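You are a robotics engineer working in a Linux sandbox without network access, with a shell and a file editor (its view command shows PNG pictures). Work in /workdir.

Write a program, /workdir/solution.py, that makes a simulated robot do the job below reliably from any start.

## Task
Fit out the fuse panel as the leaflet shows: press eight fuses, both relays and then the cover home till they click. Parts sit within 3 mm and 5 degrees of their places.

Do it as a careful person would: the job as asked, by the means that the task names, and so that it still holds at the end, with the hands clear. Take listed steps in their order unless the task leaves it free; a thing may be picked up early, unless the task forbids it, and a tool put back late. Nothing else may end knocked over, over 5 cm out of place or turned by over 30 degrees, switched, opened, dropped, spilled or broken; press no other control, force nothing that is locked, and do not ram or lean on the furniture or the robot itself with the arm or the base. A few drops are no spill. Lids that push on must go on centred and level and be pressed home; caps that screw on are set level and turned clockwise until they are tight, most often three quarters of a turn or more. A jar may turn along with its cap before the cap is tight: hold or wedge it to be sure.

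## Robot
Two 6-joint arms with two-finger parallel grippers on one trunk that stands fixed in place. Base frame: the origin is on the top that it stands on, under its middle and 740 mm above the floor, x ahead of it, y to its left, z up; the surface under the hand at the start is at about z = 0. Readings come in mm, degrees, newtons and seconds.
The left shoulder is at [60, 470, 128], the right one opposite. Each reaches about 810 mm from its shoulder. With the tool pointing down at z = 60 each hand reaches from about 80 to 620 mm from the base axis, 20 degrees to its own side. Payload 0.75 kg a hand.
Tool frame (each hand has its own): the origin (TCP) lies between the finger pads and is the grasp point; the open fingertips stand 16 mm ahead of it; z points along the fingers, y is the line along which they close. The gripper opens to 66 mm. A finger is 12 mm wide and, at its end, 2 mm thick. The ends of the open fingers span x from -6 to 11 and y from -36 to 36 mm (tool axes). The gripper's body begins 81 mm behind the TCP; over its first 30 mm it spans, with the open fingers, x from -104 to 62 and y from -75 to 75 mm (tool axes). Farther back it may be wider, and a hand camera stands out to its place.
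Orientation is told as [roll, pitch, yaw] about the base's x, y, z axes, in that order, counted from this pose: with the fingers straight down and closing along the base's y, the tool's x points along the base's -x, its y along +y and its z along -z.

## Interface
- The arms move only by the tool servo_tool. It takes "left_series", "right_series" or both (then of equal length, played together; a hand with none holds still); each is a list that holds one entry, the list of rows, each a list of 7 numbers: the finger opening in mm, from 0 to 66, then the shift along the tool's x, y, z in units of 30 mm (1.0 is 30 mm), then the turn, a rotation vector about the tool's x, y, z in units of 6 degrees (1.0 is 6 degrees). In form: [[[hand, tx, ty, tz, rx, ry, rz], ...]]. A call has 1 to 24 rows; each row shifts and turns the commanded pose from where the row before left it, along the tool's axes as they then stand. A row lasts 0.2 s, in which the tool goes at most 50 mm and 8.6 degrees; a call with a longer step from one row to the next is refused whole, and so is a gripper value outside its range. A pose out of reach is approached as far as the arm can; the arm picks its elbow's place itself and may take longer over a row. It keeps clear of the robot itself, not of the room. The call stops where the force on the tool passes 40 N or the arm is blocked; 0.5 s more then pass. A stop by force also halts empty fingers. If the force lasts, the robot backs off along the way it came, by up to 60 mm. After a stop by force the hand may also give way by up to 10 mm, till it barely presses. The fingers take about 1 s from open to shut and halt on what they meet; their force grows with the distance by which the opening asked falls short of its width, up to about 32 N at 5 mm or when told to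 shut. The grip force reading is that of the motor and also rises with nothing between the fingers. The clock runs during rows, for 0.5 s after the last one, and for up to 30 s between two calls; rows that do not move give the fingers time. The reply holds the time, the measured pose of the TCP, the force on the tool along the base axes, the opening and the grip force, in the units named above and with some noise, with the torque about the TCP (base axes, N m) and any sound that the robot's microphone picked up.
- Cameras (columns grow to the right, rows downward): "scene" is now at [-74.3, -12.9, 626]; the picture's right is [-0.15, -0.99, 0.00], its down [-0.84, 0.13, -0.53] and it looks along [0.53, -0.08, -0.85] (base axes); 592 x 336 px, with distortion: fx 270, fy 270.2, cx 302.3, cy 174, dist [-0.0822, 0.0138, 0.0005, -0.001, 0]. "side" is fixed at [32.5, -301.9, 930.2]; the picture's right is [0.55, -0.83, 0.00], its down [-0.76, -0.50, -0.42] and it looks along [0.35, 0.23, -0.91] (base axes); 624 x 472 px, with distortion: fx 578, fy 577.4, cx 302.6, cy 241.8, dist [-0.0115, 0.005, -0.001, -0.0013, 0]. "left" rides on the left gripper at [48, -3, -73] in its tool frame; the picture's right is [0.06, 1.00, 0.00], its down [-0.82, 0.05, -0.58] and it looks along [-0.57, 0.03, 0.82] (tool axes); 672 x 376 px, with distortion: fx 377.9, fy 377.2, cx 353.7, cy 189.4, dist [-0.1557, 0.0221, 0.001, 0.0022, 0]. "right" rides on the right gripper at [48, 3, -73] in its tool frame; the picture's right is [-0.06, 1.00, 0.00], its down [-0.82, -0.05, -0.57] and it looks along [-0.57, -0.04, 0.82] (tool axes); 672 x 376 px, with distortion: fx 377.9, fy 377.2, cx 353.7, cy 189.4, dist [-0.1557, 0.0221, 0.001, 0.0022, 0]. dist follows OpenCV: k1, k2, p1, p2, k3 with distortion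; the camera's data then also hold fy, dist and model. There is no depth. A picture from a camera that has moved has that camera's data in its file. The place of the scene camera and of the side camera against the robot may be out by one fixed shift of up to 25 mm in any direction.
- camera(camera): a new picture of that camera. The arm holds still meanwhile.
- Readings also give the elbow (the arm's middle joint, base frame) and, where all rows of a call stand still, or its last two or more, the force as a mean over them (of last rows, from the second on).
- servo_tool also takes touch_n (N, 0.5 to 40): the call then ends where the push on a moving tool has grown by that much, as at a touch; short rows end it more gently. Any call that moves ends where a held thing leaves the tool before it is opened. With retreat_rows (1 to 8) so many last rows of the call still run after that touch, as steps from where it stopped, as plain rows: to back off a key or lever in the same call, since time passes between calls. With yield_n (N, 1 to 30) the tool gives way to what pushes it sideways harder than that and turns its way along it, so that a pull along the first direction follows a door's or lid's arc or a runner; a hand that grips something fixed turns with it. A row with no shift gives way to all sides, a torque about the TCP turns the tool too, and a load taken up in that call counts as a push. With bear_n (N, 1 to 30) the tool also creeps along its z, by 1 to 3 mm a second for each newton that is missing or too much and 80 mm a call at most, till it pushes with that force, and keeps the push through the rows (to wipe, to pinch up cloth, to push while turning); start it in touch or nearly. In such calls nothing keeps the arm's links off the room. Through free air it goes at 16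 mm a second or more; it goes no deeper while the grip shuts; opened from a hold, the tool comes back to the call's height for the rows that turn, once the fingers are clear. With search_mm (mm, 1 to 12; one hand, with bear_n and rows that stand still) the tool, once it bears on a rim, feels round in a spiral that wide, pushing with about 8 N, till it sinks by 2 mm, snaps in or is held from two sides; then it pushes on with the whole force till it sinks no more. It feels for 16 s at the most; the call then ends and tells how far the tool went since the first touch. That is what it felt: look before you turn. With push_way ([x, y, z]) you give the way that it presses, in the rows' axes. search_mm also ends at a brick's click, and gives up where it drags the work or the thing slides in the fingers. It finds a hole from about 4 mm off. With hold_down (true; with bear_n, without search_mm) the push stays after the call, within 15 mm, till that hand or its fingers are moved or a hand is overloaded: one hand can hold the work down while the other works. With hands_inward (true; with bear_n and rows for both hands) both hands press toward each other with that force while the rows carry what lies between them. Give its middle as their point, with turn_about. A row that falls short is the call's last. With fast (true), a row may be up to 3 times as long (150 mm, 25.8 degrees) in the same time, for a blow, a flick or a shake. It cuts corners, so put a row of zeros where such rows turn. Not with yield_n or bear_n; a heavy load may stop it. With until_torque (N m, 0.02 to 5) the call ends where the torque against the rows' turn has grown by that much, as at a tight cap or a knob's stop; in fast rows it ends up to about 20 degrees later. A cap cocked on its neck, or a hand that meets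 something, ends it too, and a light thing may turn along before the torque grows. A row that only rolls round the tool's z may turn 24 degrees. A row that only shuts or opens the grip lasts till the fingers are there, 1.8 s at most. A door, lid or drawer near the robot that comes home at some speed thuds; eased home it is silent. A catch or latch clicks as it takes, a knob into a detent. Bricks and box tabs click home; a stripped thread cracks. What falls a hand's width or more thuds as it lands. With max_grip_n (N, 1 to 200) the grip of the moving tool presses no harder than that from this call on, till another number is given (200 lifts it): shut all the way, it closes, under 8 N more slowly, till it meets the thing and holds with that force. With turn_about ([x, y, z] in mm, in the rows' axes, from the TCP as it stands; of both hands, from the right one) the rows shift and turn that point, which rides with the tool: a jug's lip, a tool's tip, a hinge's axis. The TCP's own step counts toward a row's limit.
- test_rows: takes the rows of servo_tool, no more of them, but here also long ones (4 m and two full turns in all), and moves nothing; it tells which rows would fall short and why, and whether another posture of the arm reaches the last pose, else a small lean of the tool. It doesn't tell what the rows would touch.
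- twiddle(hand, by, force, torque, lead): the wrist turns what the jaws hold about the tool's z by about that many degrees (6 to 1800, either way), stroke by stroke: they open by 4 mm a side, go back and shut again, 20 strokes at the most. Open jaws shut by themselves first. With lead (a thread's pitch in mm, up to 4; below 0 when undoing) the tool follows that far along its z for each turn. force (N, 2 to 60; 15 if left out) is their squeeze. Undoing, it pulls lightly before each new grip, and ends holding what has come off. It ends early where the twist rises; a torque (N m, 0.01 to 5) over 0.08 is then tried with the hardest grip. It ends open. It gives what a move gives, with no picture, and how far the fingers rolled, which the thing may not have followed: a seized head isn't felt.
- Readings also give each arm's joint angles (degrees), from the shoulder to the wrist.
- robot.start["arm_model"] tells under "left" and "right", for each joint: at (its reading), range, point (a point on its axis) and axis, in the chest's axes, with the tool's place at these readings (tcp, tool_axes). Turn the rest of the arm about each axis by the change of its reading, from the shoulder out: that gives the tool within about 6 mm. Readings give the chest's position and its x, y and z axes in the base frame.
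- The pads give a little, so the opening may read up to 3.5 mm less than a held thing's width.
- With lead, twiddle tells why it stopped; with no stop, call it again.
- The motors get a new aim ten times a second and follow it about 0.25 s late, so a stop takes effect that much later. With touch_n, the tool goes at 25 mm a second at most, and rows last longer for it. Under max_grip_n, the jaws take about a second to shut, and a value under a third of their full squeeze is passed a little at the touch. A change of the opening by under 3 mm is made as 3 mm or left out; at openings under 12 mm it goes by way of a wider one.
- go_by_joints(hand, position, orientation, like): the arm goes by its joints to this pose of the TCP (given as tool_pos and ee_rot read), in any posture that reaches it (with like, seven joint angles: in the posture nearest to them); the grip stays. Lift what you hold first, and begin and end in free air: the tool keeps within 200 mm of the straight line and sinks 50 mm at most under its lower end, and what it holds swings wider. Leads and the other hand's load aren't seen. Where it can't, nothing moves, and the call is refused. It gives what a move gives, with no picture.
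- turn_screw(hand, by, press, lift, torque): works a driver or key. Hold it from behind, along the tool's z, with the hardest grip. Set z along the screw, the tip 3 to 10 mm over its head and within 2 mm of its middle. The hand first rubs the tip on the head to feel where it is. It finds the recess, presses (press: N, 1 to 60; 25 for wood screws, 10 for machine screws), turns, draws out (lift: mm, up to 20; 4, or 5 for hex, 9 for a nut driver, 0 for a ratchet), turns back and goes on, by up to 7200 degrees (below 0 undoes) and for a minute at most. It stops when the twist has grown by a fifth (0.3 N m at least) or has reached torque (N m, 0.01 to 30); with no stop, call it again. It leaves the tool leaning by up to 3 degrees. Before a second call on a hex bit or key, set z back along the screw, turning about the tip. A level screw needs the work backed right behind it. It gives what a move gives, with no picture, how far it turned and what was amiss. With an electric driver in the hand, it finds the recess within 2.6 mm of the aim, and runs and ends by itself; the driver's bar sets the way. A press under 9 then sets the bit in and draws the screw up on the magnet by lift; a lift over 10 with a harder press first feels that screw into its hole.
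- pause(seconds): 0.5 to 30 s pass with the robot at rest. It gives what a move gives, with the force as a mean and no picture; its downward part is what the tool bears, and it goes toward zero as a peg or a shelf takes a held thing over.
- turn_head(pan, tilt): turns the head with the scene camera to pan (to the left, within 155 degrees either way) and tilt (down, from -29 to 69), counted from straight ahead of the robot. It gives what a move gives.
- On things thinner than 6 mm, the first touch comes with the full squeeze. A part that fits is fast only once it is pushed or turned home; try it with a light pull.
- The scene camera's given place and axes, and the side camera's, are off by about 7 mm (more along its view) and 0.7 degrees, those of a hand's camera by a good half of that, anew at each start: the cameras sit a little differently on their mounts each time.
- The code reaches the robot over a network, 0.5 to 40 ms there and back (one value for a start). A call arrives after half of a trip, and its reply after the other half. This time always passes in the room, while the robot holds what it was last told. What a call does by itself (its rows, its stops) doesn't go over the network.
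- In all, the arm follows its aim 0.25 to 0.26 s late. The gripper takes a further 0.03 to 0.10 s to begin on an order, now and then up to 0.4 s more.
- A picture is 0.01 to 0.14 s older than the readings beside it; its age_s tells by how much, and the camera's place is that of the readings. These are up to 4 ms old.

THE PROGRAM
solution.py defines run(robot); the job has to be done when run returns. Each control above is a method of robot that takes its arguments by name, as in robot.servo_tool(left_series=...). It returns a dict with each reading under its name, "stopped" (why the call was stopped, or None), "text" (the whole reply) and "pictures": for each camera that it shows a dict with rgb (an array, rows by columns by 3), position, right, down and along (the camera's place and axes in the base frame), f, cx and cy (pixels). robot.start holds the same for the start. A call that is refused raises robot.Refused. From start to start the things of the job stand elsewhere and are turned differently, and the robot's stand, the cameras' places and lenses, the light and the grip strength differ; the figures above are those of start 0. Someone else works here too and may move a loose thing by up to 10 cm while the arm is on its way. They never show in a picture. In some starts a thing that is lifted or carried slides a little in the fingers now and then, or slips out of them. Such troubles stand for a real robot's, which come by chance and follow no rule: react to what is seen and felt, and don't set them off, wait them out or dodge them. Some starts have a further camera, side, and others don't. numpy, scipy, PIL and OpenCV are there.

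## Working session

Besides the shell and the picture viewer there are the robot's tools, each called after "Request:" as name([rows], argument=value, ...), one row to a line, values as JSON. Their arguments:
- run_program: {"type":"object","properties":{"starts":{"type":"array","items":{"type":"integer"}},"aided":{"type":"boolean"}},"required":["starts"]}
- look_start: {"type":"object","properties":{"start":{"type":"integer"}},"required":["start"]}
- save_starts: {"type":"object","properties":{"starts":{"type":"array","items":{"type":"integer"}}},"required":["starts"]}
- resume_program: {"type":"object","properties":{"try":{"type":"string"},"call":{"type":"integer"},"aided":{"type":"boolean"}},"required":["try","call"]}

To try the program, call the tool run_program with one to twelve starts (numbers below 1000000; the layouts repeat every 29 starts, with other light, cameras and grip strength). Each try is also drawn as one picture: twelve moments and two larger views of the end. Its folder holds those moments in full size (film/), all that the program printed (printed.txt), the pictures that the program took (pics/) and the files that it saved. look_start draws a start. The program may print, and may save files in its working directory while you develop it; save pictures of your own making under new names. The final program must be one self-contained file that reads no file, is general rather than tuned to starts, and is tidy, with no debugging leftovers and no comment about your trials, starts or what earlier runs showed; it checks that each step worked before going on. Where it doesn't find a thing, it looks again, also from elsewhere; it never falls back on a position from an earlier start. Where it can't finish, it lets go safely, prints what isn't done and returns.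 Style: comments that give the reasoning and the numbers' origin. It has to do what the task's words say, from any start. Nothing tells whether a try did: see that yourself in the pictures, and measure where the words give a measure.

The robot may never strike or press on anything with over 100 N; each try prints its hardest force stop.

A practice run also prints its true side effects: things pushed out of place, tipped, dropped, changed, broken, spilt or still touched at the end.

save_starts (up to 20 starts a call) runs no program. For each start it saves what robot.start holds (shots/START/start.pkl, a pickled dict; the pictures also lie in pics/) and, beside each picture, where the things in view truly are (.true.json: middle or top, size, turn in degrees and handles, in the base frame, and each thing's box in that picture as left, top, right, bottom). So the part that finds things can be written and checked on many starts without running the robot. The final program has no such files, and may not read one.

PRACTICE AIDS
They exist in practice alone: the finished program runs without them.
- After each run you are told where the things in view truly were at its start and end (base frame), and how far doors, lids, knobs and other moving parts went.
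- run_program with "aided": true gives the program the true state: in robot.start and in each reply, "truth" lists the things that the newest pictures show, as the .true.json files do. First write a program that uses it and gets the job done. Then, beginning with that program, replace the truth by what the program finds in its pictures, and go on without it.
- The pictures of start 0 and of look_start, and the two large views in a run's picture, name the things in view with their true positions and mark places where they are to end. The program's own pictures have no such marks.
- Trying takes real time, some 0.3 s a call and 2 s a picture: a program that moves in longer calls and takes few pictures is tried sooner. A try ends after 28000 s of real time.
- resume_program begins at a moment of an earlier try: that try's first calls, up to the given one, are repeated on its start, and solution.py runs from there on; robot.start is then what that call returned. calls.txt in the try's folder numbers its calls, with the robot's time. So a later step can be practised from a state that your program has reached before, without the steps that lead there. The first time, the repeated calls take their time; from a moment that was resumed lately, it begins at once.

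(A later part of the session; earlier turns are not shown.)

View /workdir/v/a.png

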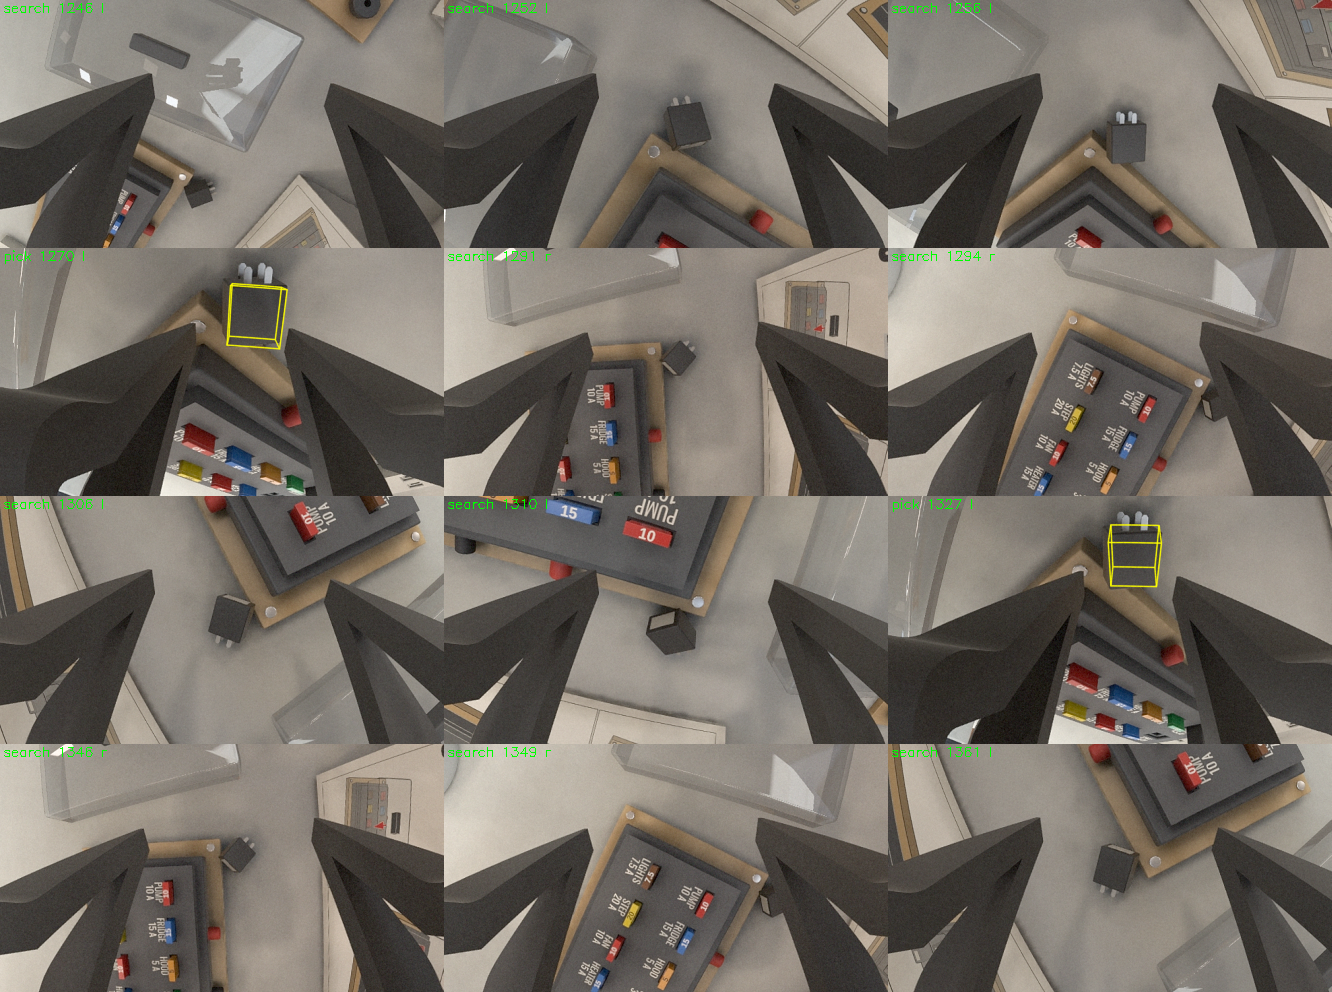

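```bash
cd /workdir && wc -l src/*.py && cat src/e_arm.py
```

```text
    87 src/a_geom.py
    61 src/b_view.py
   103 src/c_panel.py
    52 src/d_chain.py
   253 src/e_arm.py
    77 src/f_outline.py
   176 src/g_room.py
   174 src/h_plan.py
    44 src/i_ready.py
   109 src/j_parts.py
    91 src/k_locate.py
    72 src/l_fixtures.py
   141 src/m_survey.py
    78 src/n_choose.py
    81 src/n_fallen.py
   271 src/o_handle.py
    77 src/p_cover.py
   193 src/q_job.py
    23 src/x_drop.py
    36 src/x_exp.py
    70 src/x_log.py
     4 src/x_m1.py
     4 src/x_m2.py
    28 src/x_m3.py
     2 src/x_rel.py
  2307 total


class Setback(Exception):
    """A step did not work out; the caller makes the arm safe, looks again and tries anew."""


OPEN = 66.0
FULL_GRIP, LIGHT_GRIP = 200, 8  # in N; held by two corners, a part squirts out of the full one
TIP_HALF = 5.0  # a finger ends in a straight edge 10 mm long, along the hand's x

# Outline of a finger, measured in the other hand's pictures: depth behind the tip, x from and to,
# and y of the inner and outer face beyond half the opening.
FINGER = np.array([(0, -5, 5, 0, 1.5), (25, -15, 13, 1.5, 13), (45, -23, 22, 3, 22), (65, -31, 34, 5, 24),
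                   (85, -33, 34, 6, 24)])

# Joint stiffness in N mm per radian, from the force readings against the joints' lag.
STIFFNESS = vec(400, 150, 250, 100, 200, 50) * 1e3

# Friction lets a joint stand still while its aim turns round; this is a little under that angle.
SLACK = vec(0.25, 1.0, 0.6, 0, 0, 0) * DEG


class Arm:
    """An arm with its camera. Its `hand` pose lies in the panel's frame, midway between the tips.

    The readings are off by some mm and degrees, so the hand is reckoned through a model that is
    fitted to views of the panel: base pose, an offset for each joint, and the camera's mount. The
    tips are then measured in the camera's own picture, which ties them to all that it sees.
    """

    def __init__(self, robot, side, room):
        self.robot, self.side, self.room = robot, side, room
        self.chain = Chain(robot.start["arm_model"][side], robot.start["chest position"])
        self.clicks = 0
        self.read(robot.start)
        self.given_mount = inv(self.chain.forward(self.q)) @ View(robot.start["pictures"][side]).given
        self.first_base = room.robot_base
        self.model = np.zeros(18)
        self.base, self.offsets, self.mount = self.unpack(self.model)
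        self.tips = inv(self.given_mount) @ pose(place=16 * Z)  # the hand's pose as the camera sees it
        self.tips_doubt = 8.0
        self.trim = np.eye(4)  # what the last close look at the panel adds to the model
        self.sightings, self.brightest, self.grey = [], 0, 128
        self.gap_aim, self.squeeze = OPEN, FULL_GRIP
        self.sag = np.zeros(6)  # how far the joints' aims have to lead just to bear the arm's weight
        self.held, self.load = None, np.zeros((0, 3))  # the thing in the fingers, and points on it in the hand's frame
        self.resume()

    # ---- model

    def unpack(self, model):
        return nudged(np.eye(4), model[:6]) @ self.first_base, model[6:12], nudged(self.given_mount, model[12:])

    def camera_at(self, q):
        return self.trim @ self.base @ self.chain.forward(q + self.offsets) @ self.mount

    def hand_at(self, q):
        return self.camera_at(q) @ self.tips

    def joints_for(self, hand):
        return self.chain.joints(inv(self.trim @ self.base) @ hand @ inv(self.mount @ self.tips)) - self.offsets

    @property
    def hand(self):
        return self.hand_at(self.q)

    def learn(self, view):
        """Fit the model anew, with one more view whose pose is known from the panel."""
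        self.sightings.append((self.q, view.pose @ self.tips))
        # Doubts: the first guess of the panel on a level table, the joints' zeros, the mount.
        doubt = np.r_[30, 30, 2, vec(0.2, 0.2, 4, 2, 2, 2, 2, 2, 2) * DEG, 6, 6, 6, vec(0.6, 0.6, 0.6) * DEG]
        scatter = np.repeat((0.5, 0.3 * DEG), 3)

        def residuals(model):
            base, offsets, mount = self.unpack(model)
            misses = [difference(seen, base @ self.chain.forward(q + offsets) @ mount @ self.tips) / scatter
                      for q, seen in self.sightings]
            return np.r_[np.ravel(misses), model / doubt]

        self.model = solve(residuals, self.model, doubt / 100, 4, 3 if len(self.sightings) > 4 else None)
        self.base, self.offsets, self.mount = self.unpack(self.model)

    # ---- seeing

    def framed(self, picture, gap):
        """A view of this hand's camera, with the fingers at that opening masked out."""
        view = View(picture)
        view.pose = self.camera_at(self.q)
        for way in (-1, 1):
            outline = np.array([[(x, way * (gap / 2 + y), -row[0]) for x in row[1:3] for y in row[3:]] for row in FINGER])
            for piece in zip(outline, outline[1:]):
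                ahead = np.maximum(apply(self.tips, np.vstack(piece)), (-np.inf, -np.inf, 6))  # their roots lie beside the lens
                pixels = view.project(ahead, np.eye(4))
                cv2.fillConvexPoly(view.clear, cv2.convexHull(pixels.round().astype(np.int32)), 0)
        margin = 2 * int(4 * self.tips_doubt) + 1  # a mm at the tips is four pixels
        view.clear = cv2.erode(view.clear, np.ones((margin, margin)))
        return view

    def look(self):
        reply = self.robot.camera(camera=self.side)
        self.listen(reply)
        view = self.framed(reply["pictures"][self.side], self.gap + (self.held is not None))
        if self.gap > OPEN - 1:
            self.brightest = np.maximum(self.brightest, view.rgb.mean(2))
        colour = self.room.table_colour(view)
        self.grey = self.grey if colour is None else colour
        view.tone = view.rgb / np.float32(self.grey)
        return view

    def find_tips(self, view):
        """Measure the open fingers' tips: they are what stayed dark in all pictures so far."""
        corners = []
        for way in (-1, 1):
            expected = view.project(apply(self.tips, (TIP_HALF, way * OPEN / 2, 0)), np.eye(4))
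            window = expected + grid((-70, 70), (-70, 70), 0.25, 0)[..., :2]
            patch = cv2.GaussianBlur(read_at(self.brightest, window), (0, 0), 1.5)
            dark, light = np.percentile(patch, (8, 70))
            labels, _ = ndimage.label(patch < (dark + light) / 2)
            finger = window[labels == np.bincount(labels[labels > 0], minlength=2).argmax()]
            if light < 1.5 * dark or not len(finger):
                return False
            corners.append(finger[np.argmax(finger @ vec(-way, -1))] + vec(-way, -1) * 0.4)  # blur rounds it off
        rays = view.rays(corners)
        depths, miss = np.linalg.lstsq(np.c_[-rays[0], rays[1]], OPEN * self.tips[:3, 1], rcond=None)[:2]
        found = pose(self.tips[:3, :3], depths @ rays / 2 - TIP_HALF * self.tips[:3, 0])
        if miss[0] > 1.5 ** 2 or norm(difference(self.tips, found)) > 20:
            return False
        self.sightings = [(q, seen @ inv(self.tips) @ found) for q, seen in self.sightings]
        self.tips, self.tips_doubt = found, 0.5
        return True

    # ---- moving

    def listen(self, reply):
        self.clicks += any(sound in str(reply.get("heard")) for sound in ("snap", "click"))

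    def read(self, reply):
        self.listen(reply)
        axes = Rotation.from_euler("xyz", reply[self.side + "_ee_rot"], degrees=True).as_matrix()
        self.q = self.chain.joints(pose(axes @ pointing_down(), reply[self.side + "_tool_pos"]))
        self.gap = reply[self.side + "_finger_gap"]
        self.force = np.array(reply[self.side + "_force"])
        self.reply = reply

    def resume(self):
        """Rows count from the robot's own aim, which a stop changes: set it to where the arm is."""
        tool = self.chain.forward(self.q)
        angles = Rotation.from_matrix(tool[:3, :3] @ pointing_down().T).as_euler("xyz", degrees=True)
        self.aim, self.slack = self.q, np.zeros(6)
        try:
            self.read(self.robot.go_by_joints(hand=self.side, position=tool[:3, 3].tolist(), orientation=angles.tolist(),
                                              like=self.reply[self.side + "_joint angles"]))
        except self.robot.Refused as refusal:
            print("The arm keeps its old aim, which is near:", refusal)

    def play(self, path, gap=None):
        """Go through a list of joint values, in as many rows as the servo's limits ask for."""
        self.gap_aim = self.gap_aim if gap is None else float(np.clip(gap, 0, OPEN))
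        rows = []
        for goal in np.clip(np.reshape(path, (-1, 6)), self.chain.low, self.chain.high):
            count = 1
            while True:
                poses = [self.chain.forward(q) for q in np.linspace(self.aim, goal, count + 1)]
                steps = np.array([difference(a, b) for a, b in zip(poses, poses[1:])])
                excess = max(norm(steps[:, :3]).max() / 40, norm(steps[:, 3:]).max() / (8.4 * DEG))
                if excess <= 1:
                    break
                count = max(count + 1, int(count * excess))
            rows += [[self.gap_aim, *(step[:3] / 30).tolist(), *(step[3:] / (6 * DEG)).tolist()] for step in steps]
            self.slack = np.clip(self.slack + goal - self.aim, -SLACK / 2, SLACK / 2)
            self.aim = goal
        for first in range(0, len(rows), 24):
            clicks = self.clicks
            self.read(self.robot.servo_tool(max_grip_n=self.squeeze, **{self.side + "_series": [rows[first:first + 24]]}))
            if self.reply["stopped"] or "out of reach" in self.reply["text"]:
                stopped, clicked, self.aim = self.reply["stopped"], self.clicks > clicks, self.q
                if clicked or not stopped:
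                    self.resume()
                if clicked:  # it was the jolt of a part going home
                    return
                raise Setback(stopped or "the arm fell short")

    def rest(self, rows=1, gap=None):
        self.play([self.aim] * rows, gap)

    def line(self, start, goal, pace=15.0):
        """Joint values along a straight way between two hand poses, `pace` mm a row."""
        step = difference(start, goal)
        count = int(np.ceil(max(norm(step[:3]) / pace, norm(step[3:]) / (4 * DEG), 1)))
        return [self.joints_for(nudged(start, step * k / count)) for k in range(1, count + 1)]

    def shift(self, by, pace=15.0, gap=None):
        aimed = self.hand_at(self.aim)
        self.play(self.line(aimed, shifted(aimed, by), pace), gap)

    def rise(self, height):
        """Go up, the first 20 mm by the shoulder alone.

        Told to go straight up, the elbow would start while the shoulder still takes up its slack.
        The hand would swerve by 7 mm, and tip over a part that stands between its fingers.
        """
        lever = norm((self.chain.forward(self.q)[:3, 3] - self.chain.shoulder)[:2])
        turn = vec(0, 20 / lever + SLACK[1] / 2 + self.slack[1], 0, 0, 0, 0)
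        self.play(np.linspace(self.aim, self.aim - turn, 4)[1:])
        if height > 20:
            self.shift(Z * (height - 20))

    def relax(self):
        """Take the strain out of the joints, so that the hand does not jump when it comes free."""
        self.play([self.q + self.sag])
        self.slack = np.zeros(6)

    def steer(self, goal):
        """Turn each joint by what it is off; one that turns round has its slack taken up as well."""
        hand = self.hand
        turn = rotvec(goal[:3, :3] @ hand[:3, :3].T)
        turn *= np.clip(1 - 0.4 * DEG / (norm(turn) + 1e-9), 0, 0.8)  # the servo is deaf to 0.4 degrees
        want = self.joints_for(pose(rot(turn) @ hand[:3, :3], goal[:3, 3])) - self.q
        take_up = (np.sign(want) * SLACK / 2 - self.slack) * np.clip(np.abs(want) / (0.08 * DEG), 0, 1)
        count = 1 + int(norm(goal[:3, 3] - hand[:3, 3]) / 10)
        self.play(np.linspace(self.aim + take_up, self.aim + take_up + want, count + 1)[1:])

    def sink(self, goal, within=0.6):
        """Come down onto a pose in shrinking steps; false if something holds the hand up before.

        The shoulder's slack is over a centimetre in height, so fine moves only ever go down.
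        """
        stuck = 0.0
        for count in range(15):
            miss = self.hand[:3, 3] - goal[:3, 3]
            astray = norm(miss[:2]) - within
            if miss[2] < 0.5 and (astray < 0 or miss[2] < -0.5):
                break
            # A long drop swerves, so the hand gets into line while it is still over the neighbours, 10 mm high.
            keep = max(13 if miss[2] > 22 else min(0.3 * miss[2], 4), 2 * astray, min(6 * astray, 13) * (count < 6))
            drop = max(miss[2] - keep * (miss[2] > 1.5), 0)
            before = self.aim
            self.steer(shifted(goal, Z * (miss[2] - drop)))
            if self.force[2] > 8:  # friction alone reads under 6 N on the way down
                self.play([(before + self.aim) / 2])
                return False
            sunk = miss[2] + goal[2, 3] - self.hand[2, 3]
            stuck = stuck + drop if sunk < 0.25 * drop else 0.0
            if stuck > 5:
                return False
        self.sag = self.aim - self.q - self.slack
        return True

    def yielding(self, force, point):
        """How far to aim the joints ahead so that their springs push with `force` at `point`."""
        local = apply(inv(self.hand), point)
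        slopes = [(apply(self.hand_at(self.q + d), local) - point) / 1e-4 for d in np.eye(6) * 1e-4]
        return np.array(slopes) @ force / STIFFNESS
```

```bash
cd /workdir && cat src/o_handle.py
```

```text
# ---------------------------------------------------------------- handling a part

# How far a part may be from where it is expected: shifts and turns along the room's or the hand's axes.
LYING = vec(4, 4, 1.0, 0.5 * DEG, 0.5 * DEG, 5 * DEG)
PINCHED = vec(2, 0.7, 2, 1.5 * DEG, 0.3 * DEG, 1.5 * DEG)


def refit(part, view, axes, doubt, reaches=(16, 12, 6, 3, 2)):
    """Correct a part's pose by its outline, with `doubt` along some axes; false if it does not fit."""
    frame = pose(axes, part.middle)
    local = inv(frame) @ part.pose
    sight = part.middle - view.pose[:3, 3]
    layers = [body_layer(part.name, view)]
    if part.shape is RELAY and sight @ part.pose[:3, 0] > 0.7 * norm(sight):
        layers.append(head_layer(part.name, view))
    layers = [(*layer, [apply(local, solid) for solid in solids]) for *layer, solids in layers]
    fits = []
    for way in (0 * X, X, -X, Y, -Y):  # edges are found from 4 mm off, and it may be farther than that
        fits.append(fit_outline(layers, frame, doubt, reaches, nudged(frame, np.r_[1.3 * way * doubt[:3], 0, 0, 0])))
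        if np.mean(fits[-1][1]) > 0.75:
            break
    found, shares = max(fits, key=lambda fit: sum(fit[1]))
    dbg('  refit', TAG[0], np.round(shares, 2), difference(frame, found) / np.repeat((1, DEG), 3)); note(part=found @ local, name=part.name)  #D
    if max(shares) < 0.38:  # glare on a face can take half of the outline away
        return False
    part.pose = found @ local
    return True


def come_down_on(arm, room, part, grip, gap, height, within):
    """Look once more from `height` over the part, then sink the open fingers round it."""
    travel(arm, room, shifted(part.pose @ grip, Z * height), gap)
    level = part.pose[2, 3]
    blends_in = part.shape is RELAY and part.middle[2] > PLATE_TOP  # on the plate; there the model is good enough
    if not (blends_in or refit(part, arm.look(), np.eye(3), LYING)):
        raise room.lose(part, part.middle, "the part is no longer there")
    part.pose[2, 3] = level
    arm.sink(part.pose @ grip, within)
    dbg('  sunk', arm.hand[:3, 3] - (part.pose @ grip)[:3, 3], arm.force)  #D
    if arm.hand[2, 3] > (part.pose @ grip)[2, 3] + 3:
        raise room.lose(part, part.middle, "the fingers landed on something")


def grasp(arm, thing, p, points, squeeze=FULL_GRIP):
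    arm.squeeze = squeeze
    arm.rest(1, 0)
    dbg('  gap', arm.gap)  #D
    if arm.gap < 1.5:
        raise arm.room.lose(thing, p[:3, 3], "the fingers shut on nothing")
    arm.held, arm.in_hand = thing, inv(arm.hand) @ p
    arm.load = apply(arm.in_hand, points)


def let_go(arm, gap, rise):
    arm.held, arm.load, arm.squeeze = None, np.zeros((0, 3)), FULL_GRIP
    arm.rest(1, gap)
    arm.rise(rise)


def look_again(arms, arm, room, part, point):
    """Measure how a part has come to lie, beginning with the view from where the hand is."""
    part.pose = shifted(part.pose, point - part.middle)
    found = examine(arms, room, part.name, point, room.top_under(point), arm.look())
    if found is None:
        raise room.lose(part, point, "the part is not where it was left")
    part.pose = found.pose


def lay_down(arms, arm, room, put, gap):
    part = arm.held
    travel(arm, room, shifted(put, Z * 12))
    arm.sink(put, 1.5)
    point = apply(arm.hand, arm.load.mean(0)) * vec(1, 1, 0) + Z * part.shape.half[2]
    let_go(arm, gap, 65)
    look_again(arms, arm, room, part, point)


def drag(arms, room, part, arm, hand, shift):
    """The pads grip better than the table does, so a part follows the tips that press on it."""
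    park_others(arms, arm, room)
    TAG[0] = 'drag'  #D
    come_down_on(arm, room, part, inv(part.pose) @ shifted(hand, -Z), 0, 45, 1.0)
    goal = arm.hand[:3, 3] + shift
    for _ in range(3):  # friction holds the soft arm back
        arm.shift((goal - arm.hand[:3, 3]) * vec(0.8, 0.8, 0), pace=4)
        dbg('  drag', arm.hand[:3, 3] - hand[:3, 3], arm.force)  #D
    moved = (arm.hand[:3, 3] - goal + shift) * vec(1, 1, 0)
    arm.shift(Z * 70)
    arm.rest(1, OPEN)
    look_again(arms, arm, room, part, part.middle + moved)


def fetch(arms, room, part, arm, hand, gap, put):
    """Pinch a part as it lies, and lay it where it can be taken properly."""
    park_others(arms, arm, room)
    TAG[0] = 'pick'  #D
    come_down_on(arm, room, part, inv(part.pose) @ hand, gap, 45, 1.0)
    square = np.abs(hand[:3, 1] @ part.pose[:3, :3]).max() > np.cos(8 * DEG)
    grasp(arm, part, part.pose, corners_of(part.shape.whole), FULL_GRIP if square else LIGHT_GRIP)
    TAG[0] = 'put'  #D
    lay_down(arms, arm, room, put, gap)


def take(arm, room, part, grip):
    """Take a lying part by the sides of its head, and measure how it sits in the fingers."""
    TAG[0] = 'take'  #D
    come_down_on(arm, room, part, grip, part.shape.take_gap, 22, 0.6)
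    lying = inv(arm.hand) @ part.pose
    grasp(arm, part, part.pose, corners_of(part.shape.whole))
    if abs(arm.gap - 2 * part.shape.half[1] + 1) > 2:
        raise Setback("the part lies askew in the fingers")
    # The fingers have centred the part and turned it square.
    squared = pose(grip[:3, :3].T, lying[:3, 3] * vec(1, 0, 1))
    arm.shift(Z * 50)
    TAG[0] = 'lift'  #D
    part.pose = arm.hand @ squared
    if not refit(part, arm.look(), arm.hand[:3, :3], PINCHED, (12, 8, 4, 2)):
        raise Setback("the part does not sit in the fingers as it should")
    arm.in_hand = inv(arm.hand) @ part.pose
    dbg('  grip', grip[:3, 3], inv(arm.in_hand)[:3, 3])  #D


def sight_head(name, view, p, reach):
    """How much of a standing part's head shows near that pose, and how far off across its thickness."""
    found, (share,) = fit_outline([head_layer(name, view)], p, vec(0.1, reach, 2, DEG, DEG, DEG), (10, 6, 3, 2))
    dbg('  head', round(share, 2), difference(p, found)[1:3]); note(part=found, name=name)  #D
    return share, difference(p, found)[2]


def shows_seated(name, view, seat):
    """Whether a part stands in that seat. One that has toppled there shares under 0.6 of the outline."""
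    share, off = sight_head(name, view, shifted(seat, Z), 1.5)
    return share > 0.7 and abs(off) < 1.5


def check_grip(arm, view):
    """Allow for a small slide of the upright part in the fingers; after a large one it is taken anew."""
    share, off = sight_head(arm.held.name, view, view.pose @ arm.tips @ arm.in_hand, 0.75)
    if share < 0.45 or abs(off) > 0.9:
        raise Setback("the part has slid in the fingers")
    # It swings about the middle of the pads, some 15 mm over its head. Less than 0.2 mm is mostly noise.
    swing = rot(-Y * off ** 3 / (off ** 2 + 0.2 ** 2) / 15)
    arm.in_hand = arm.in_hand @ pose(swing, swing @ X * 15 - X * 15)


def fix_by_words(arm):
    """Take a picture over the panel and let its words put the last touch to the arm's model."""
    view = arm.look()
    before = view.pose
    agree = fit_camera(view, (1.5, 0.4 * DEG), (False, False))
    if agree < 2:
        view.pose = before
        agree = fit_camera(view, (4, 0.5 * DEG), (True, True, False, False))
    dbg('  fix', agree, difference(before @ arm.tips, view.pose @ arm.tips) / np.repeat((1, DEG), 3)); note(fitted=view.pose)  #D
    if agree < 2:
        view.pose = before
    arm.trim = view.pose @ inv(before) @ arm.trim
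    return view


def press(arm, point, most, clicks, ledge=np.inf):
    """Push straight down at a point, 3 N harder each time, till more clicks than that are heard; then ease off.

    A hand that stalls over the height `ledge` is not pushed on: the part would topple.
    """
    start, spring, heights = arm.aim, arm.yielding(-Z, point), [arm.hand[2, 3]] * 2
    for force in range(3, most + 1, 3):
        if arm.clicks > clicks:
            break
        arm.play([start + spring * force])
        dbg('  press', force, arm.hand[:3, 3], arm.force, arm.gap)  #D
        heights.append(arm.hand[2, 3])
        stalled = arm.force[2] > 15 and heights[-1] > max(ledge, heights[-3] - 0.6) and force > 3
        if stalled or norm(arm.force) > 33:  # the robot stops by itself at 40 N
            break
    arm.relax()
    return arm.clicks > clicks


def seat_held(arm, seat, entry, point, most, ledge=np.inf):
    """Steer what is held down into its seat, which it enters `entry` higher, and press.

    Returns whether it clicked, and where it was as against the seat when it first met something.
    """
    clicks, goal, lag, met = arm.clicks, seat @ inv(arm.in_hand), 0.0, None
    for _ in range(12):
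        height = arm.hand[2, 3] - goal[2, 3] - 2
        arm.steer(shifted(goal, Z * height))
        off = (arm.hand @ arm.in_hand)[:3, 3] - seat[:3, 3]
        lag = max(lag + off[2] - height, 0) * (off[2] < entry)  # higher up only the joints' friction holds it back
        met = off if met is None or lag < 1 else met
        dbg('  down', round(height, 1), off[:2], round(off[2], 1), arm.force)  #D
        if lag > 4.5 or off[2] < 1 or arm.force[2] > 15 or arm.clicks > clicks:
            break
    return press(arm, point, most, clicks, goal[2, 3] + ledge), met


def likeliest_slot(misses):
    """Where to aim next, from the places at which the pins have landed beside their slot.

    The slot catches them from 1.3 mm off. They are least sure along x, as the part may swing that way.
    """
    places = grid((-3, 3), (-3, 3), 0.25, 0)
    odds = np.exp(-0.5 * norm(places / vec(0.9, 0.5, 1)) ** 2)
    for miss in misses:
        odds *= 1.03 - np.exp(-(norm(places - miss * vec(1, 1, 0)) / 1.3) ** 4)
    return places.reshape(-1, 3)[cv2.GaussianBlur(odds, (0, 0), 3).argmax()]


def insert(arm, room, part, seat):
    """Stand the held part in its socket and press it till it clicks; then let go."""
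    entry = PLATE_TOP + part.shape.whole[0, 1] - part.shape.seated  # this high over its seat the pins meet the plate
    TAG[0] = 'ins'  #D
    # Over the far row the fingers hide most of the words, so the first look is from between the rows.
    lookout = shifted(seat @ inv(arm.in_hand), vec(min(-seat[0, 3], 0), 0, entry + 14))
    travel(arm, room, shifted(lookout, Z * 8))
    arm.sink(lookout, 1.5)
    fix_by_words(arm)
    misses, measured = [], arm.in_hand
    while len(misses) < 4:
        aimed = shifted(seat, likeliest_slot(misses))
        arm.sink(shifted(aimed @ inv(arm.in_hand), Z * (entry + 4)))
        arm.in_hand = measured
        check_grip(arm, fix_by_words(arm))
        # Pins that are in their slots have sunk to 4.6 mm over the seat by 15 N.
        clicked, met = seat_held(arm, aimed, entry, seat[:3, 3], 24, ledge=4.8)
        proud = (arm.hand @ arm.in_hand)[2, 3] - seat[2, 3]
        if clicked or (proud < 4 and shows_seated(part.name, fix_by_words(arm), seat)):
            let_go(arm, part.shape.leave_gap, 40)
            arm.trim, part.pose, part.home = np.eye(4), seat, clicked
            TAG[0] = 'up'; shows_seated(part.name, fix_by_words(arm), seat); arm.trim = np.eye(4)  #D
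            if clicked:
                return
            raise room.lose(part, part.middle, "the part stands in its socket but has not clicked")
        if proud < 4:
            raise Setback("the part has toppled in the fingers")
        misses.append(met + aimed[:3, 3] - seat[:3, 3])
        dbg('  MISSED', proud, misses[-1], likeliest_slot(misses)); arm.look()  #D
        arm.rise(20)
    raise Setback("the pins do not find their slots")


def stands_in(arms, room, name, seat):
    """Whether a part of that name shows upright in that socket."""
    view = close_look(arms, room, seat[:3, 3], 175)
    if view is None:
        return False
    fit_camera(view, (4, DEG), (True, True, False, False))
    return shows_seated(name, view, seat)


def poke(arms, room, part):
    """Press a part that stands in its socket home with the shut fingertips."""
    top = part.pose[:3, 3]
    TAG[0] = 'poke'  #D
    for lean, yaw, arm in product(vec(0, 12, 24) * DEG, vec(90, -90) * DEG, arms):
        hand = pose(pointing_down(yaw, lean), top + Z * (4 + TIP_HALF * np.sin(lean)))  # the tips' edge along its head
        if room.allows(arm, hand, 0, part):
            park_others(arms, arm, room)
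            travel(arm, room, shifted(hand, Z * 20), 0)
            arm.sink(shifted(hand, Z * 8))
            fix_by_words(arm)
            clicks = arm.clicks
            arm.sink(shifted(hand, -Z * 3))
            part.home = press(arm, top, 27, clicks)
            arm.rise(45)
            arm.trim = np.eye(4)
            break
    if not part.home:
        raise room.lose(part, top, "the part does not click")
```

```bash
cd /workdir && cat src/q_job.py src/n_choose.py src/n_fallen.py
```

```text
# ---------------------------------------------------------------- the job

TRIES = 8  # for each step


class Job:
    def __init__(self, robot):
        self.robot = robot
        self.room = Room(self.find_panel())
        self.arms = [Arm(robot, side, self.room) for side in ("right", "left")]
        self.inserting = False

    def find_panel(self):
        picture = self.robot.start["pictures"]["scene"]
        for pan, tilt in ((0, 58), (-25, 52), (25, 52), (0, 45)):
            score, panel, _ = match_panel(View(picture), (150, 550), (-350, 350), np.arange(-30, 31, 3) * DEG)
            if score > 0.6:
                return panel
            self.robot.turn_head(pan=pan, tilt=tilt)
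            picture = self.robot.camera(camera="scene")["pictures"]["scene"]
        raise Setback("the panel was not found")

    def get_ready(self, arm):
        TAG[0] = 'cal'  #D
        park_others(self.arms, arm, self.room)
        calibrate(arm, self.room)

    def measure_leaflet(self):
        room, views = self.room, []
        TAG[0] = 'leaflet'  #D
        for _ in range(2):
            view = close_look(self.arms, room, apply(room.leaflet, DRAWING).mean(0) + 30 * X, 300, views)
            views += [view] if view else []
            found = view and find_leaflet(views, room.leaflet)
            dbg('leaflet', None if found is None else (found[:2, 3], yaw_of(found) / DEG))  #D
            if found is not None:
                room.leaflet = found
                break

    def find(self, name):
        """Look for what is lacking of that name: where it was last, then everywhere. One has to turn up."""
        arms, room, place = self.arms, self.room, self.room.last_seen.get(name)
        if place is not None and name == "cover":
            room.cover = find_fallen_cover(arms, room, place)
        TAG[0] = 'search'  #D
        if place is not None and room.lacks(name):  # it may have been moved by 10 cm
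            search(arms, room, place, 130, 260)
        if place is not None and room.lacks(name) and name == "relay":
            room.parts += filter(None, [find_fallen_relay(arms, room, place)])
        TAG[0] = 'search'  #D
        for distance in (300, 240):
            if room.lacks(name) or room.holder is None:
                search(arms, room, np.zeros(3), 900, distance)
        if not room.lacks(name):
            room.last_seen.pop(name, None)
        elif not room.loose(name):
            raise Setback(f"no {name} is to be seen")

    def make_safe(self):
        """After a setback: lift the hands clear, and put down what they still hold."""
        room = self.room
        TAG[0] = 'safe'  #D
        for arm in self.arms:
            arm.trim = np.eye(4)
            if arm.held is not None:
                arm.rest(1, 0)
            if arm.held is not None and arm.gap < 1.5:
                room.lose(arm.held, arm.hand[:3, 3], "dropped")
                arm.held, arm.load = None, np.zeros((0, 3))
            if arm.held is None:
                arm.rest(1, max(arm.gap + 6, arm.gap_aim))
            arm.play(raised(arm, arm.hand_at(arm.aim), min(arm.hand[2, 3] + 50, TRAVEL_HEIGHT + 30))[1:])
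            arm.resume()
            if arm.held is COVER:
                places = (place for place in cover_places(room) if room.allows(arm, place @ inv(arm.in_hand), COVER_GAP, COVER))
                set_cover_down(arm, room, first_of(places, "no room to put the cover down"))
            elif arm.held is not None:
                part, gap = arm.held, opening(arm.gap, 5)
                puts = (laid_down(part.shape, arm.hand, arm.hand @ arm.in_hand, lying) for lying in open_places(room, part))
                put = first_of((put for put in puts if room.allows(arm, put, gap, part)), "no room to put the part down")
                lay_down(self.arms, arm, room, put, gap)

    def move_one(self, parts, ways):
        """Lay one of the parts ready; failing that, carry or drag it into the open. Returns which."""
        room = self.room
        goals = [(part, stagings(arm, room, part, grip), True) for arm, grip in ways for part in parts]
        goals += [(part, islice(open_places(room, part), 0, None, 7), flat) for flat in (True, False) for part in parts]
        for part, places, flat in goals:
            plan = plan_fetch(nearest_first(self.arms, part.middle), room, part, list(islice(places, 60)), flat)
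            if plan:
                dbg('fetch', part.name, part.middle, plan[0].side, 'gap', round(plan[2], 1), 'lean', round(np.arcsin(plan[1][2, 0]) / DEG), '->', plan[3][:3, 3])  #D
                fetch(self.arms, room, part, *plan)
                return part
        for part in parts:
            plan = plan_drag(nearest_first(self.arms, part.middle), room, part)
            if plan:
                dbg('DRAG', part.name, part.middle, plan[0].side, plan[1][:3, 2], plan[2])  #D
                drag(self.arms, room, part, *plan)
                return part
        raise Setback("no way to pick the part up")

    def bring(self, name, ways):
        """Fetch a part of that name till one lies ready for one of the ways to take it: (part, arm, grip)."""
        room, moved = self.room, None
        for count in range(5):
            # One that has fallen on the plate is in the way, so it goes first.
            parts = [part for part in room.loose(name) if part.middle[2] > PLATE_TOP] or room.loose(name)
            for part, (arm, grip) in product(parts, ways):
                if lies_ready(arm, room, part, grip):
                    return part, arm, grip
            if count > 1:  # the first move may only have freed it, or toppled it any way round
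                room.awkward.append(moved.middle)
            moved = self.move_one(parts, ways)
        raise Setback("the part does not come to lie as it should")

    def fill(self, name, x, y):
        room, seat = self.room, seat_of(shape_of(name), x, y)
        # A part that was lost while it went in may have stayed standing in the socket.
        lost_there, self.inserting = self.inserting and name in room.last_seen, False
        if lost_there and stands_in(self.arms, room, name, seat):
            del room.last_seen[name]
            room.parts.append(Part(name, seat))
            poke(self.arms, room, room.parts[-1])
            dbg('RESULT poked', name, x, y)  #D
            return
        self.find(name)
        part, arm, grip = self.bring(name, fittings(self.arms, shape_of(name), seat))
        dbg('take', name, part.middle, arm.side, round(np.arcsin(-grip[2, 0]) / DEG))  #D
        park_others(self.arms, arm, room)
        take(arm, room, part, grip)
        self.inserting = True
        insert(arm, room, part, seat)
        self.inserting = False
        dbg('RESULT', name, x, y)  #D

    def close(self):
        room, arms = self.room, self.arms[::-1]
        self.find("cover")
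        plan = plan_cover(arms, room, room.cover, COVER_SEATS)
        if plan is None:  # no one grip serves both here and on the panel: go by way of another place
            places = (place for place in cover_places(room) if plan_cover(arms, room, place, COVER_SEATS))
            plans = (plan_cover(arms, room, room.cover, [place]) for place in places)
            arm, grip, place = first_of(filter(None, plans), "no way to pick the cover up")
            take_cover(arms, arm, room, grip)
            set_cover_down(arm, room, place)
            plan = plan_cover(arms, room, room.cover, COVER_SEATS)
        arm, grip, seat = plan
        dbg('cover', arm.side, round(np.arcsin(grip[2, 0]) / DEG))  #D
        take_cover(arms, arm, room, grip)
        fit_on(arm, room, seat)
        dbg('RESULT cover'); arm.look()  #D

    def withdraw(self):
        for arm in self.arms:
            park(arm, self.room)

    def persist(self, step, *args):
        """Try a step till it has worked, making the arms safe after each setback. Returns whether it has."""
        for attempt in range(TRIES):
            try:
                if attempt:
                    self.make_safe()
                step(*args)
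                return True
            except (Setback, self.robot.Refused) as setback:
                print("Setback:", setback)
                dbg('SETBACK', setback)  #D
        return False


def first_of(options, why):
    for option in options:
        return option
    raise Setback(why)


def run(robot):
    try:
        job = Job(robot)
    except Setback as setback:
        print("Nothing is done:", setback)
        return
    steps = [(f"getting the {arm.side} arm ready", job.get_ready, arm) for arm in reversed(job.arms)]
    steps.append(("measuring the leaflet", job.measure_leaflet))
    steps += [(f"{name} at {x:.0f}, {y:.0f} mm from the panel's middle", job.fill, name, x, y) for name, x, y in SOCKETS]
    steps.append(("the cover", job.close))
    while steps and job.persist(*steps[0][1:]):
        steps.pop(0)
    if steps:
        job.persist(job.make_safe)
        print("Not done:", "; ".join(step[0] for step in steps))
    job.persist(job.withdraw)

# ---------------------------------------------------------------- choosing grips

def fittings(arms, shape, seat):
    """The arms that can stand a part in that seat, each with its grip; the one with more play first.

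    A steeper grip keeps the waist off its stop; beyond 50 degrees the camera would touch the table.
    """
    ways = []
    for arm in arms:
        options = []
        for tilt in vec(45, 47.5, 50) * DEG:
            grip = upright_grip(shape, tilt)
            margin = min(arm.chain.margin(arm.joints_for(shifted(seat @ grip, Z * up))) for up in (0, 40))
            options.append((min(margin, 5 * DEG) - 0.1 * tilt, margin, arm, grip))
        ways.append(max(options, key=lambda option: option[0]))
    return [(arm, grip) for _, margin, arm, grip in sorted(ways, key=lambda way: -way[0]) if margin > 1.5 * DEG]


def lies_ready(arm, room, part, grip):
    """Whether the part lies flat and free, so that the arm can take it the way it must be held."""
    flat = part.pose[2, 2] > 0.995 and distances(apply(part.pose, part.shape.points) + Z * 5, room.blocks(part)).min() > 4
    return flat and takeable(arm, room, part, part.pose, grip, 3 * DEG)


def plan_fetch(arms, room, part, goals, flat):
    """The surest way to pinch a part and lay it in one of some poses: (arm, hand, opening, hand at the goal).

    With `flat`, only ways count that leave it tipped far enough to fall on its broad face.
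    """
    for hand, gap in fetch_grips(part) if goals else ():
        if flat and abs((laid_down(part.shape, hand, part.pose, goals[0]) @ inv(hand) @ part.pose)[2, 2]) < 0.5:
            continue
        for arm in arms:
            if room.allows(arm, hand, gap, part):
                for lying in goals:
                    put = laid_down(part.shape, hand, part.pose, lying)
                    if room.allows(arm, put, gap, part):
                        return arm, hand, gap, put
    return None


def plan_drag(arms, room, part):
    """A way to draw a part out of a corner under the shut fingertips: (arm, hand, shift)."""
    points, blocks = apply(part.pose, part.shape.points), room.blocks(part)
    on_top = part.middle + Z * (part.shape.half / (np.abs(part.pose[2, :3]) + 1e-6)).min()
    shifts = [rot(Z * way) @ X * length for way in np.arange(0, 360, 15) * DEG for length in (20, 35, 50)]
    now = distances(points + Z, blocks).min()
    shifts = [shift for shift in shifts
              if all(distances(points + Z + shift * share, blocks).min() > min(now, 2) - 0.7 for share in np.arange(0.1, 1.05, 0.1))]
    gain = [min(distances((on_top + shift + 10 * Z)[None], blocks)[0], 35) - 0.05 * norm(shift) for shift in shifts]
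    for k in np.argsort(gain)[::-1][:12]:
        for slant in vec(0, 12, 24) * DEG:
            for way in np.arange(0, 360, 45 if slant else 360) * DEG:
                for yaw in np.arange(0, 360, 30) * DEG:
                    axes = rot(rot(Z * way) @ X * slant) @ pointing_down(yaw)
                    hand = pose(axes, on_top + Z * TIP_HALF * abs(axes[2, 0]))
                    for arm in arms:
                        if all(room.allows(arm, shifted(hand, shifts[k] * share), 0, part) for share in (0, 1, 0.5)):
                            return arm, hand, shifts[k]
    return None


COVER_SEATS = [flat_pose(0, 0, way * 90 * DEG, 28) for way in (-1, 1)]  # round the plate, on the tier
COVER_GAP = 36.0


def plan_cover(arms, room, start, goals):
    """The most upright grip across the handle that gets the cover to one of some poses: (arm, grip, goal)."""
    for lean in vec(0, 12, -12, 24, 35, -24, 45) * DEG:
        for yaw in (0, np.pi):
            grip = pose(pointing_down(yaw, lean), Z * (COVER[2][1] + 2.5 + TIP_HALF * abs(np.sin(lean))))
            for arm in arms:
                if room.allows(arm, start @ grip, COVER_GAP, COVER):
                    for goal in goals:
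                        if room.allows(arm, goal @ grip, COVER_GAP, COVER):
                            return arm, grip, goal
    return None

# ---------------------------------------------------------------- dark things that have fallen on the dark panel

def views_from_round(arms, room, target):
    """Five pictures of a point from 17 degrees over the level, from sides as unlike as may be."""
    options = [(arm, hand) for arm in arms for hand in vantages(arm, room, target, 280, (-38,))
               if not hidden((hand @ inv(arm.tips))[:3, 3], target[None], room.surroundings())[0]]
    if len(options) < 5:
        return []
    ways = np.array([(hand @ inv(arm.tips))[:3, 2] for arm, hand in options])
    chosen, views = [0], []
    while len(chosen) < 5:
        chosen.append((ways @ ways[chosen].T).max(1).argmin())
    for arm, hand in (options[k] for k in sorted(chosen)):
        park_others(arms, arm, room)
        views.append(look_from(arm, room, hand))
    return views


def cells_round(point, heights):
    """A lattice, 3 mm apart, as far round a point as a falling thing bounces."""
    return np.stack([grid((-120, 120), (-120, 120), 3, z) for z in np.arange(*heights, 3)]) + point * vec(1, 1, 0)


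def room_round(cells, blocks):
    return np.reshape([distances(layer.reshape(-1, 3), blocks) for layer in cells], cells.shape[:3])


def darkest_lump(views, cells, allowed, level):
    """The lump of allowed cells that is most surely darker than `level` (the table is 1) from every side."""
    sheet = np.vstack(cells)
    dark = sum(view.sample(np.clip(2.5 - 2 * view.tone.mean(2) / level, 0, 1) * view.clear, sheet) for view in views)
    seen = sum(view.sample(view.clear, sheet) for view in views)
    score = ndimage.gaussian_filter((dark / (seen + 1)).reshape(allowed.shape) * allowed, 1)
    labels, _ = ndimage.label(score >= 0.85 * score.max())
    dbg('  lump', score.max(), cells.reshape(-1, 3)[score.argmax()])  #D
    return cells[labels == labels.flat[score.argmax()]]


def find_fallen_cover(arms, room, point):
    """The pose of a cover near that point, which may lie askew on other things; None if it is not there.

    From above its handle is as dark as the panel. But nothing else that high up is dark from every side.
    """
    TAG[0] = 'fallen'  #D
    views = views_from_round(arms, room, vec(*point[:2], 75))
    if not views:
        return None
    cells = cells_round(point, (30, 125))
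    bar = darkest_lump(views, cells, room_round(cells, room.tops() + room.surroundings()) > 26, 0.53)  # over the relays
    along = np.linalg.eigh(np.cov(bar[:, :2].T, bias=True))[1][:, 1]
    rough = flat_pose(*bar.mean(0)[:2], np.arctan2(along[1], along[0]), bar.mean(0)[2])
    middle = np.mean(COVER_HANDLE, axis=1)
    layers = [(view, darkness(view), 0.05, [corners_of(COVER_HANDLE) - middle]) for view in views]
    found, shares = fit_outline(layers, rough, np.repeat((5, 15 * DEG), 3), (10, 7, 4, 3, 3))
    dbg('  fallen', len(bar), rough[:3, 3], found[:3, 3], Rotation.from_matrix(found[:3, :3]).as_euler('xyz', degrees=True), np.round(shares, 2))  #D
    found = found @ pose(place=-middle)
    for l in [l for l in LOG if l['kind'] == 'pic'][-len(views):]: l['cover'] = found  #D
    if np.mean(shares) < 0.3:
        return None
    on_table = found[2, 3] < 4 and found[2, 2] > np.cos(5 * DEG)
    return flat_pose(*found[:2, 3], yaw_of(found)) if on_table else found


def find_fallen_relay(arms, room, point):
    """A relay on the plate or on the holder near that point, found by its black sides; None if there is none."""
    TAG[0] = 'fallen'  #D
    cells = cells_round(point, (22, 70))
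    over = [(p, (x, y, (z[1] + 4, z[1] + 25))) for p, (x, y, z) in room.tops()[2:]]
    allowed = (room_round(cells, over) < 2) & (room_round(cells, room.props()) > 4)
    views = views_from_round(arms, room, cells[allowed].mean(0)) if allowed.any() else []
    for view in views:  # a seated relay is just as black
        view.clear *= ~painted(view, [(part.pose, part.shape.body) for part in room.parts if part.home], 2)
    for _ in range(2 if views else 0):
        middle = darkest_lump(views, cells, allowed, 0.27).mean(0)
        found = examine(arms, room, "relay", middle, room.top_under(middle * vec(0.9, 0.95, 1)))
        if found and all(norm(found.middle - part.middle) > 10 for part in room.parts):
            return found
        allowed &= norm(cells - middle) > 12
    return None
```

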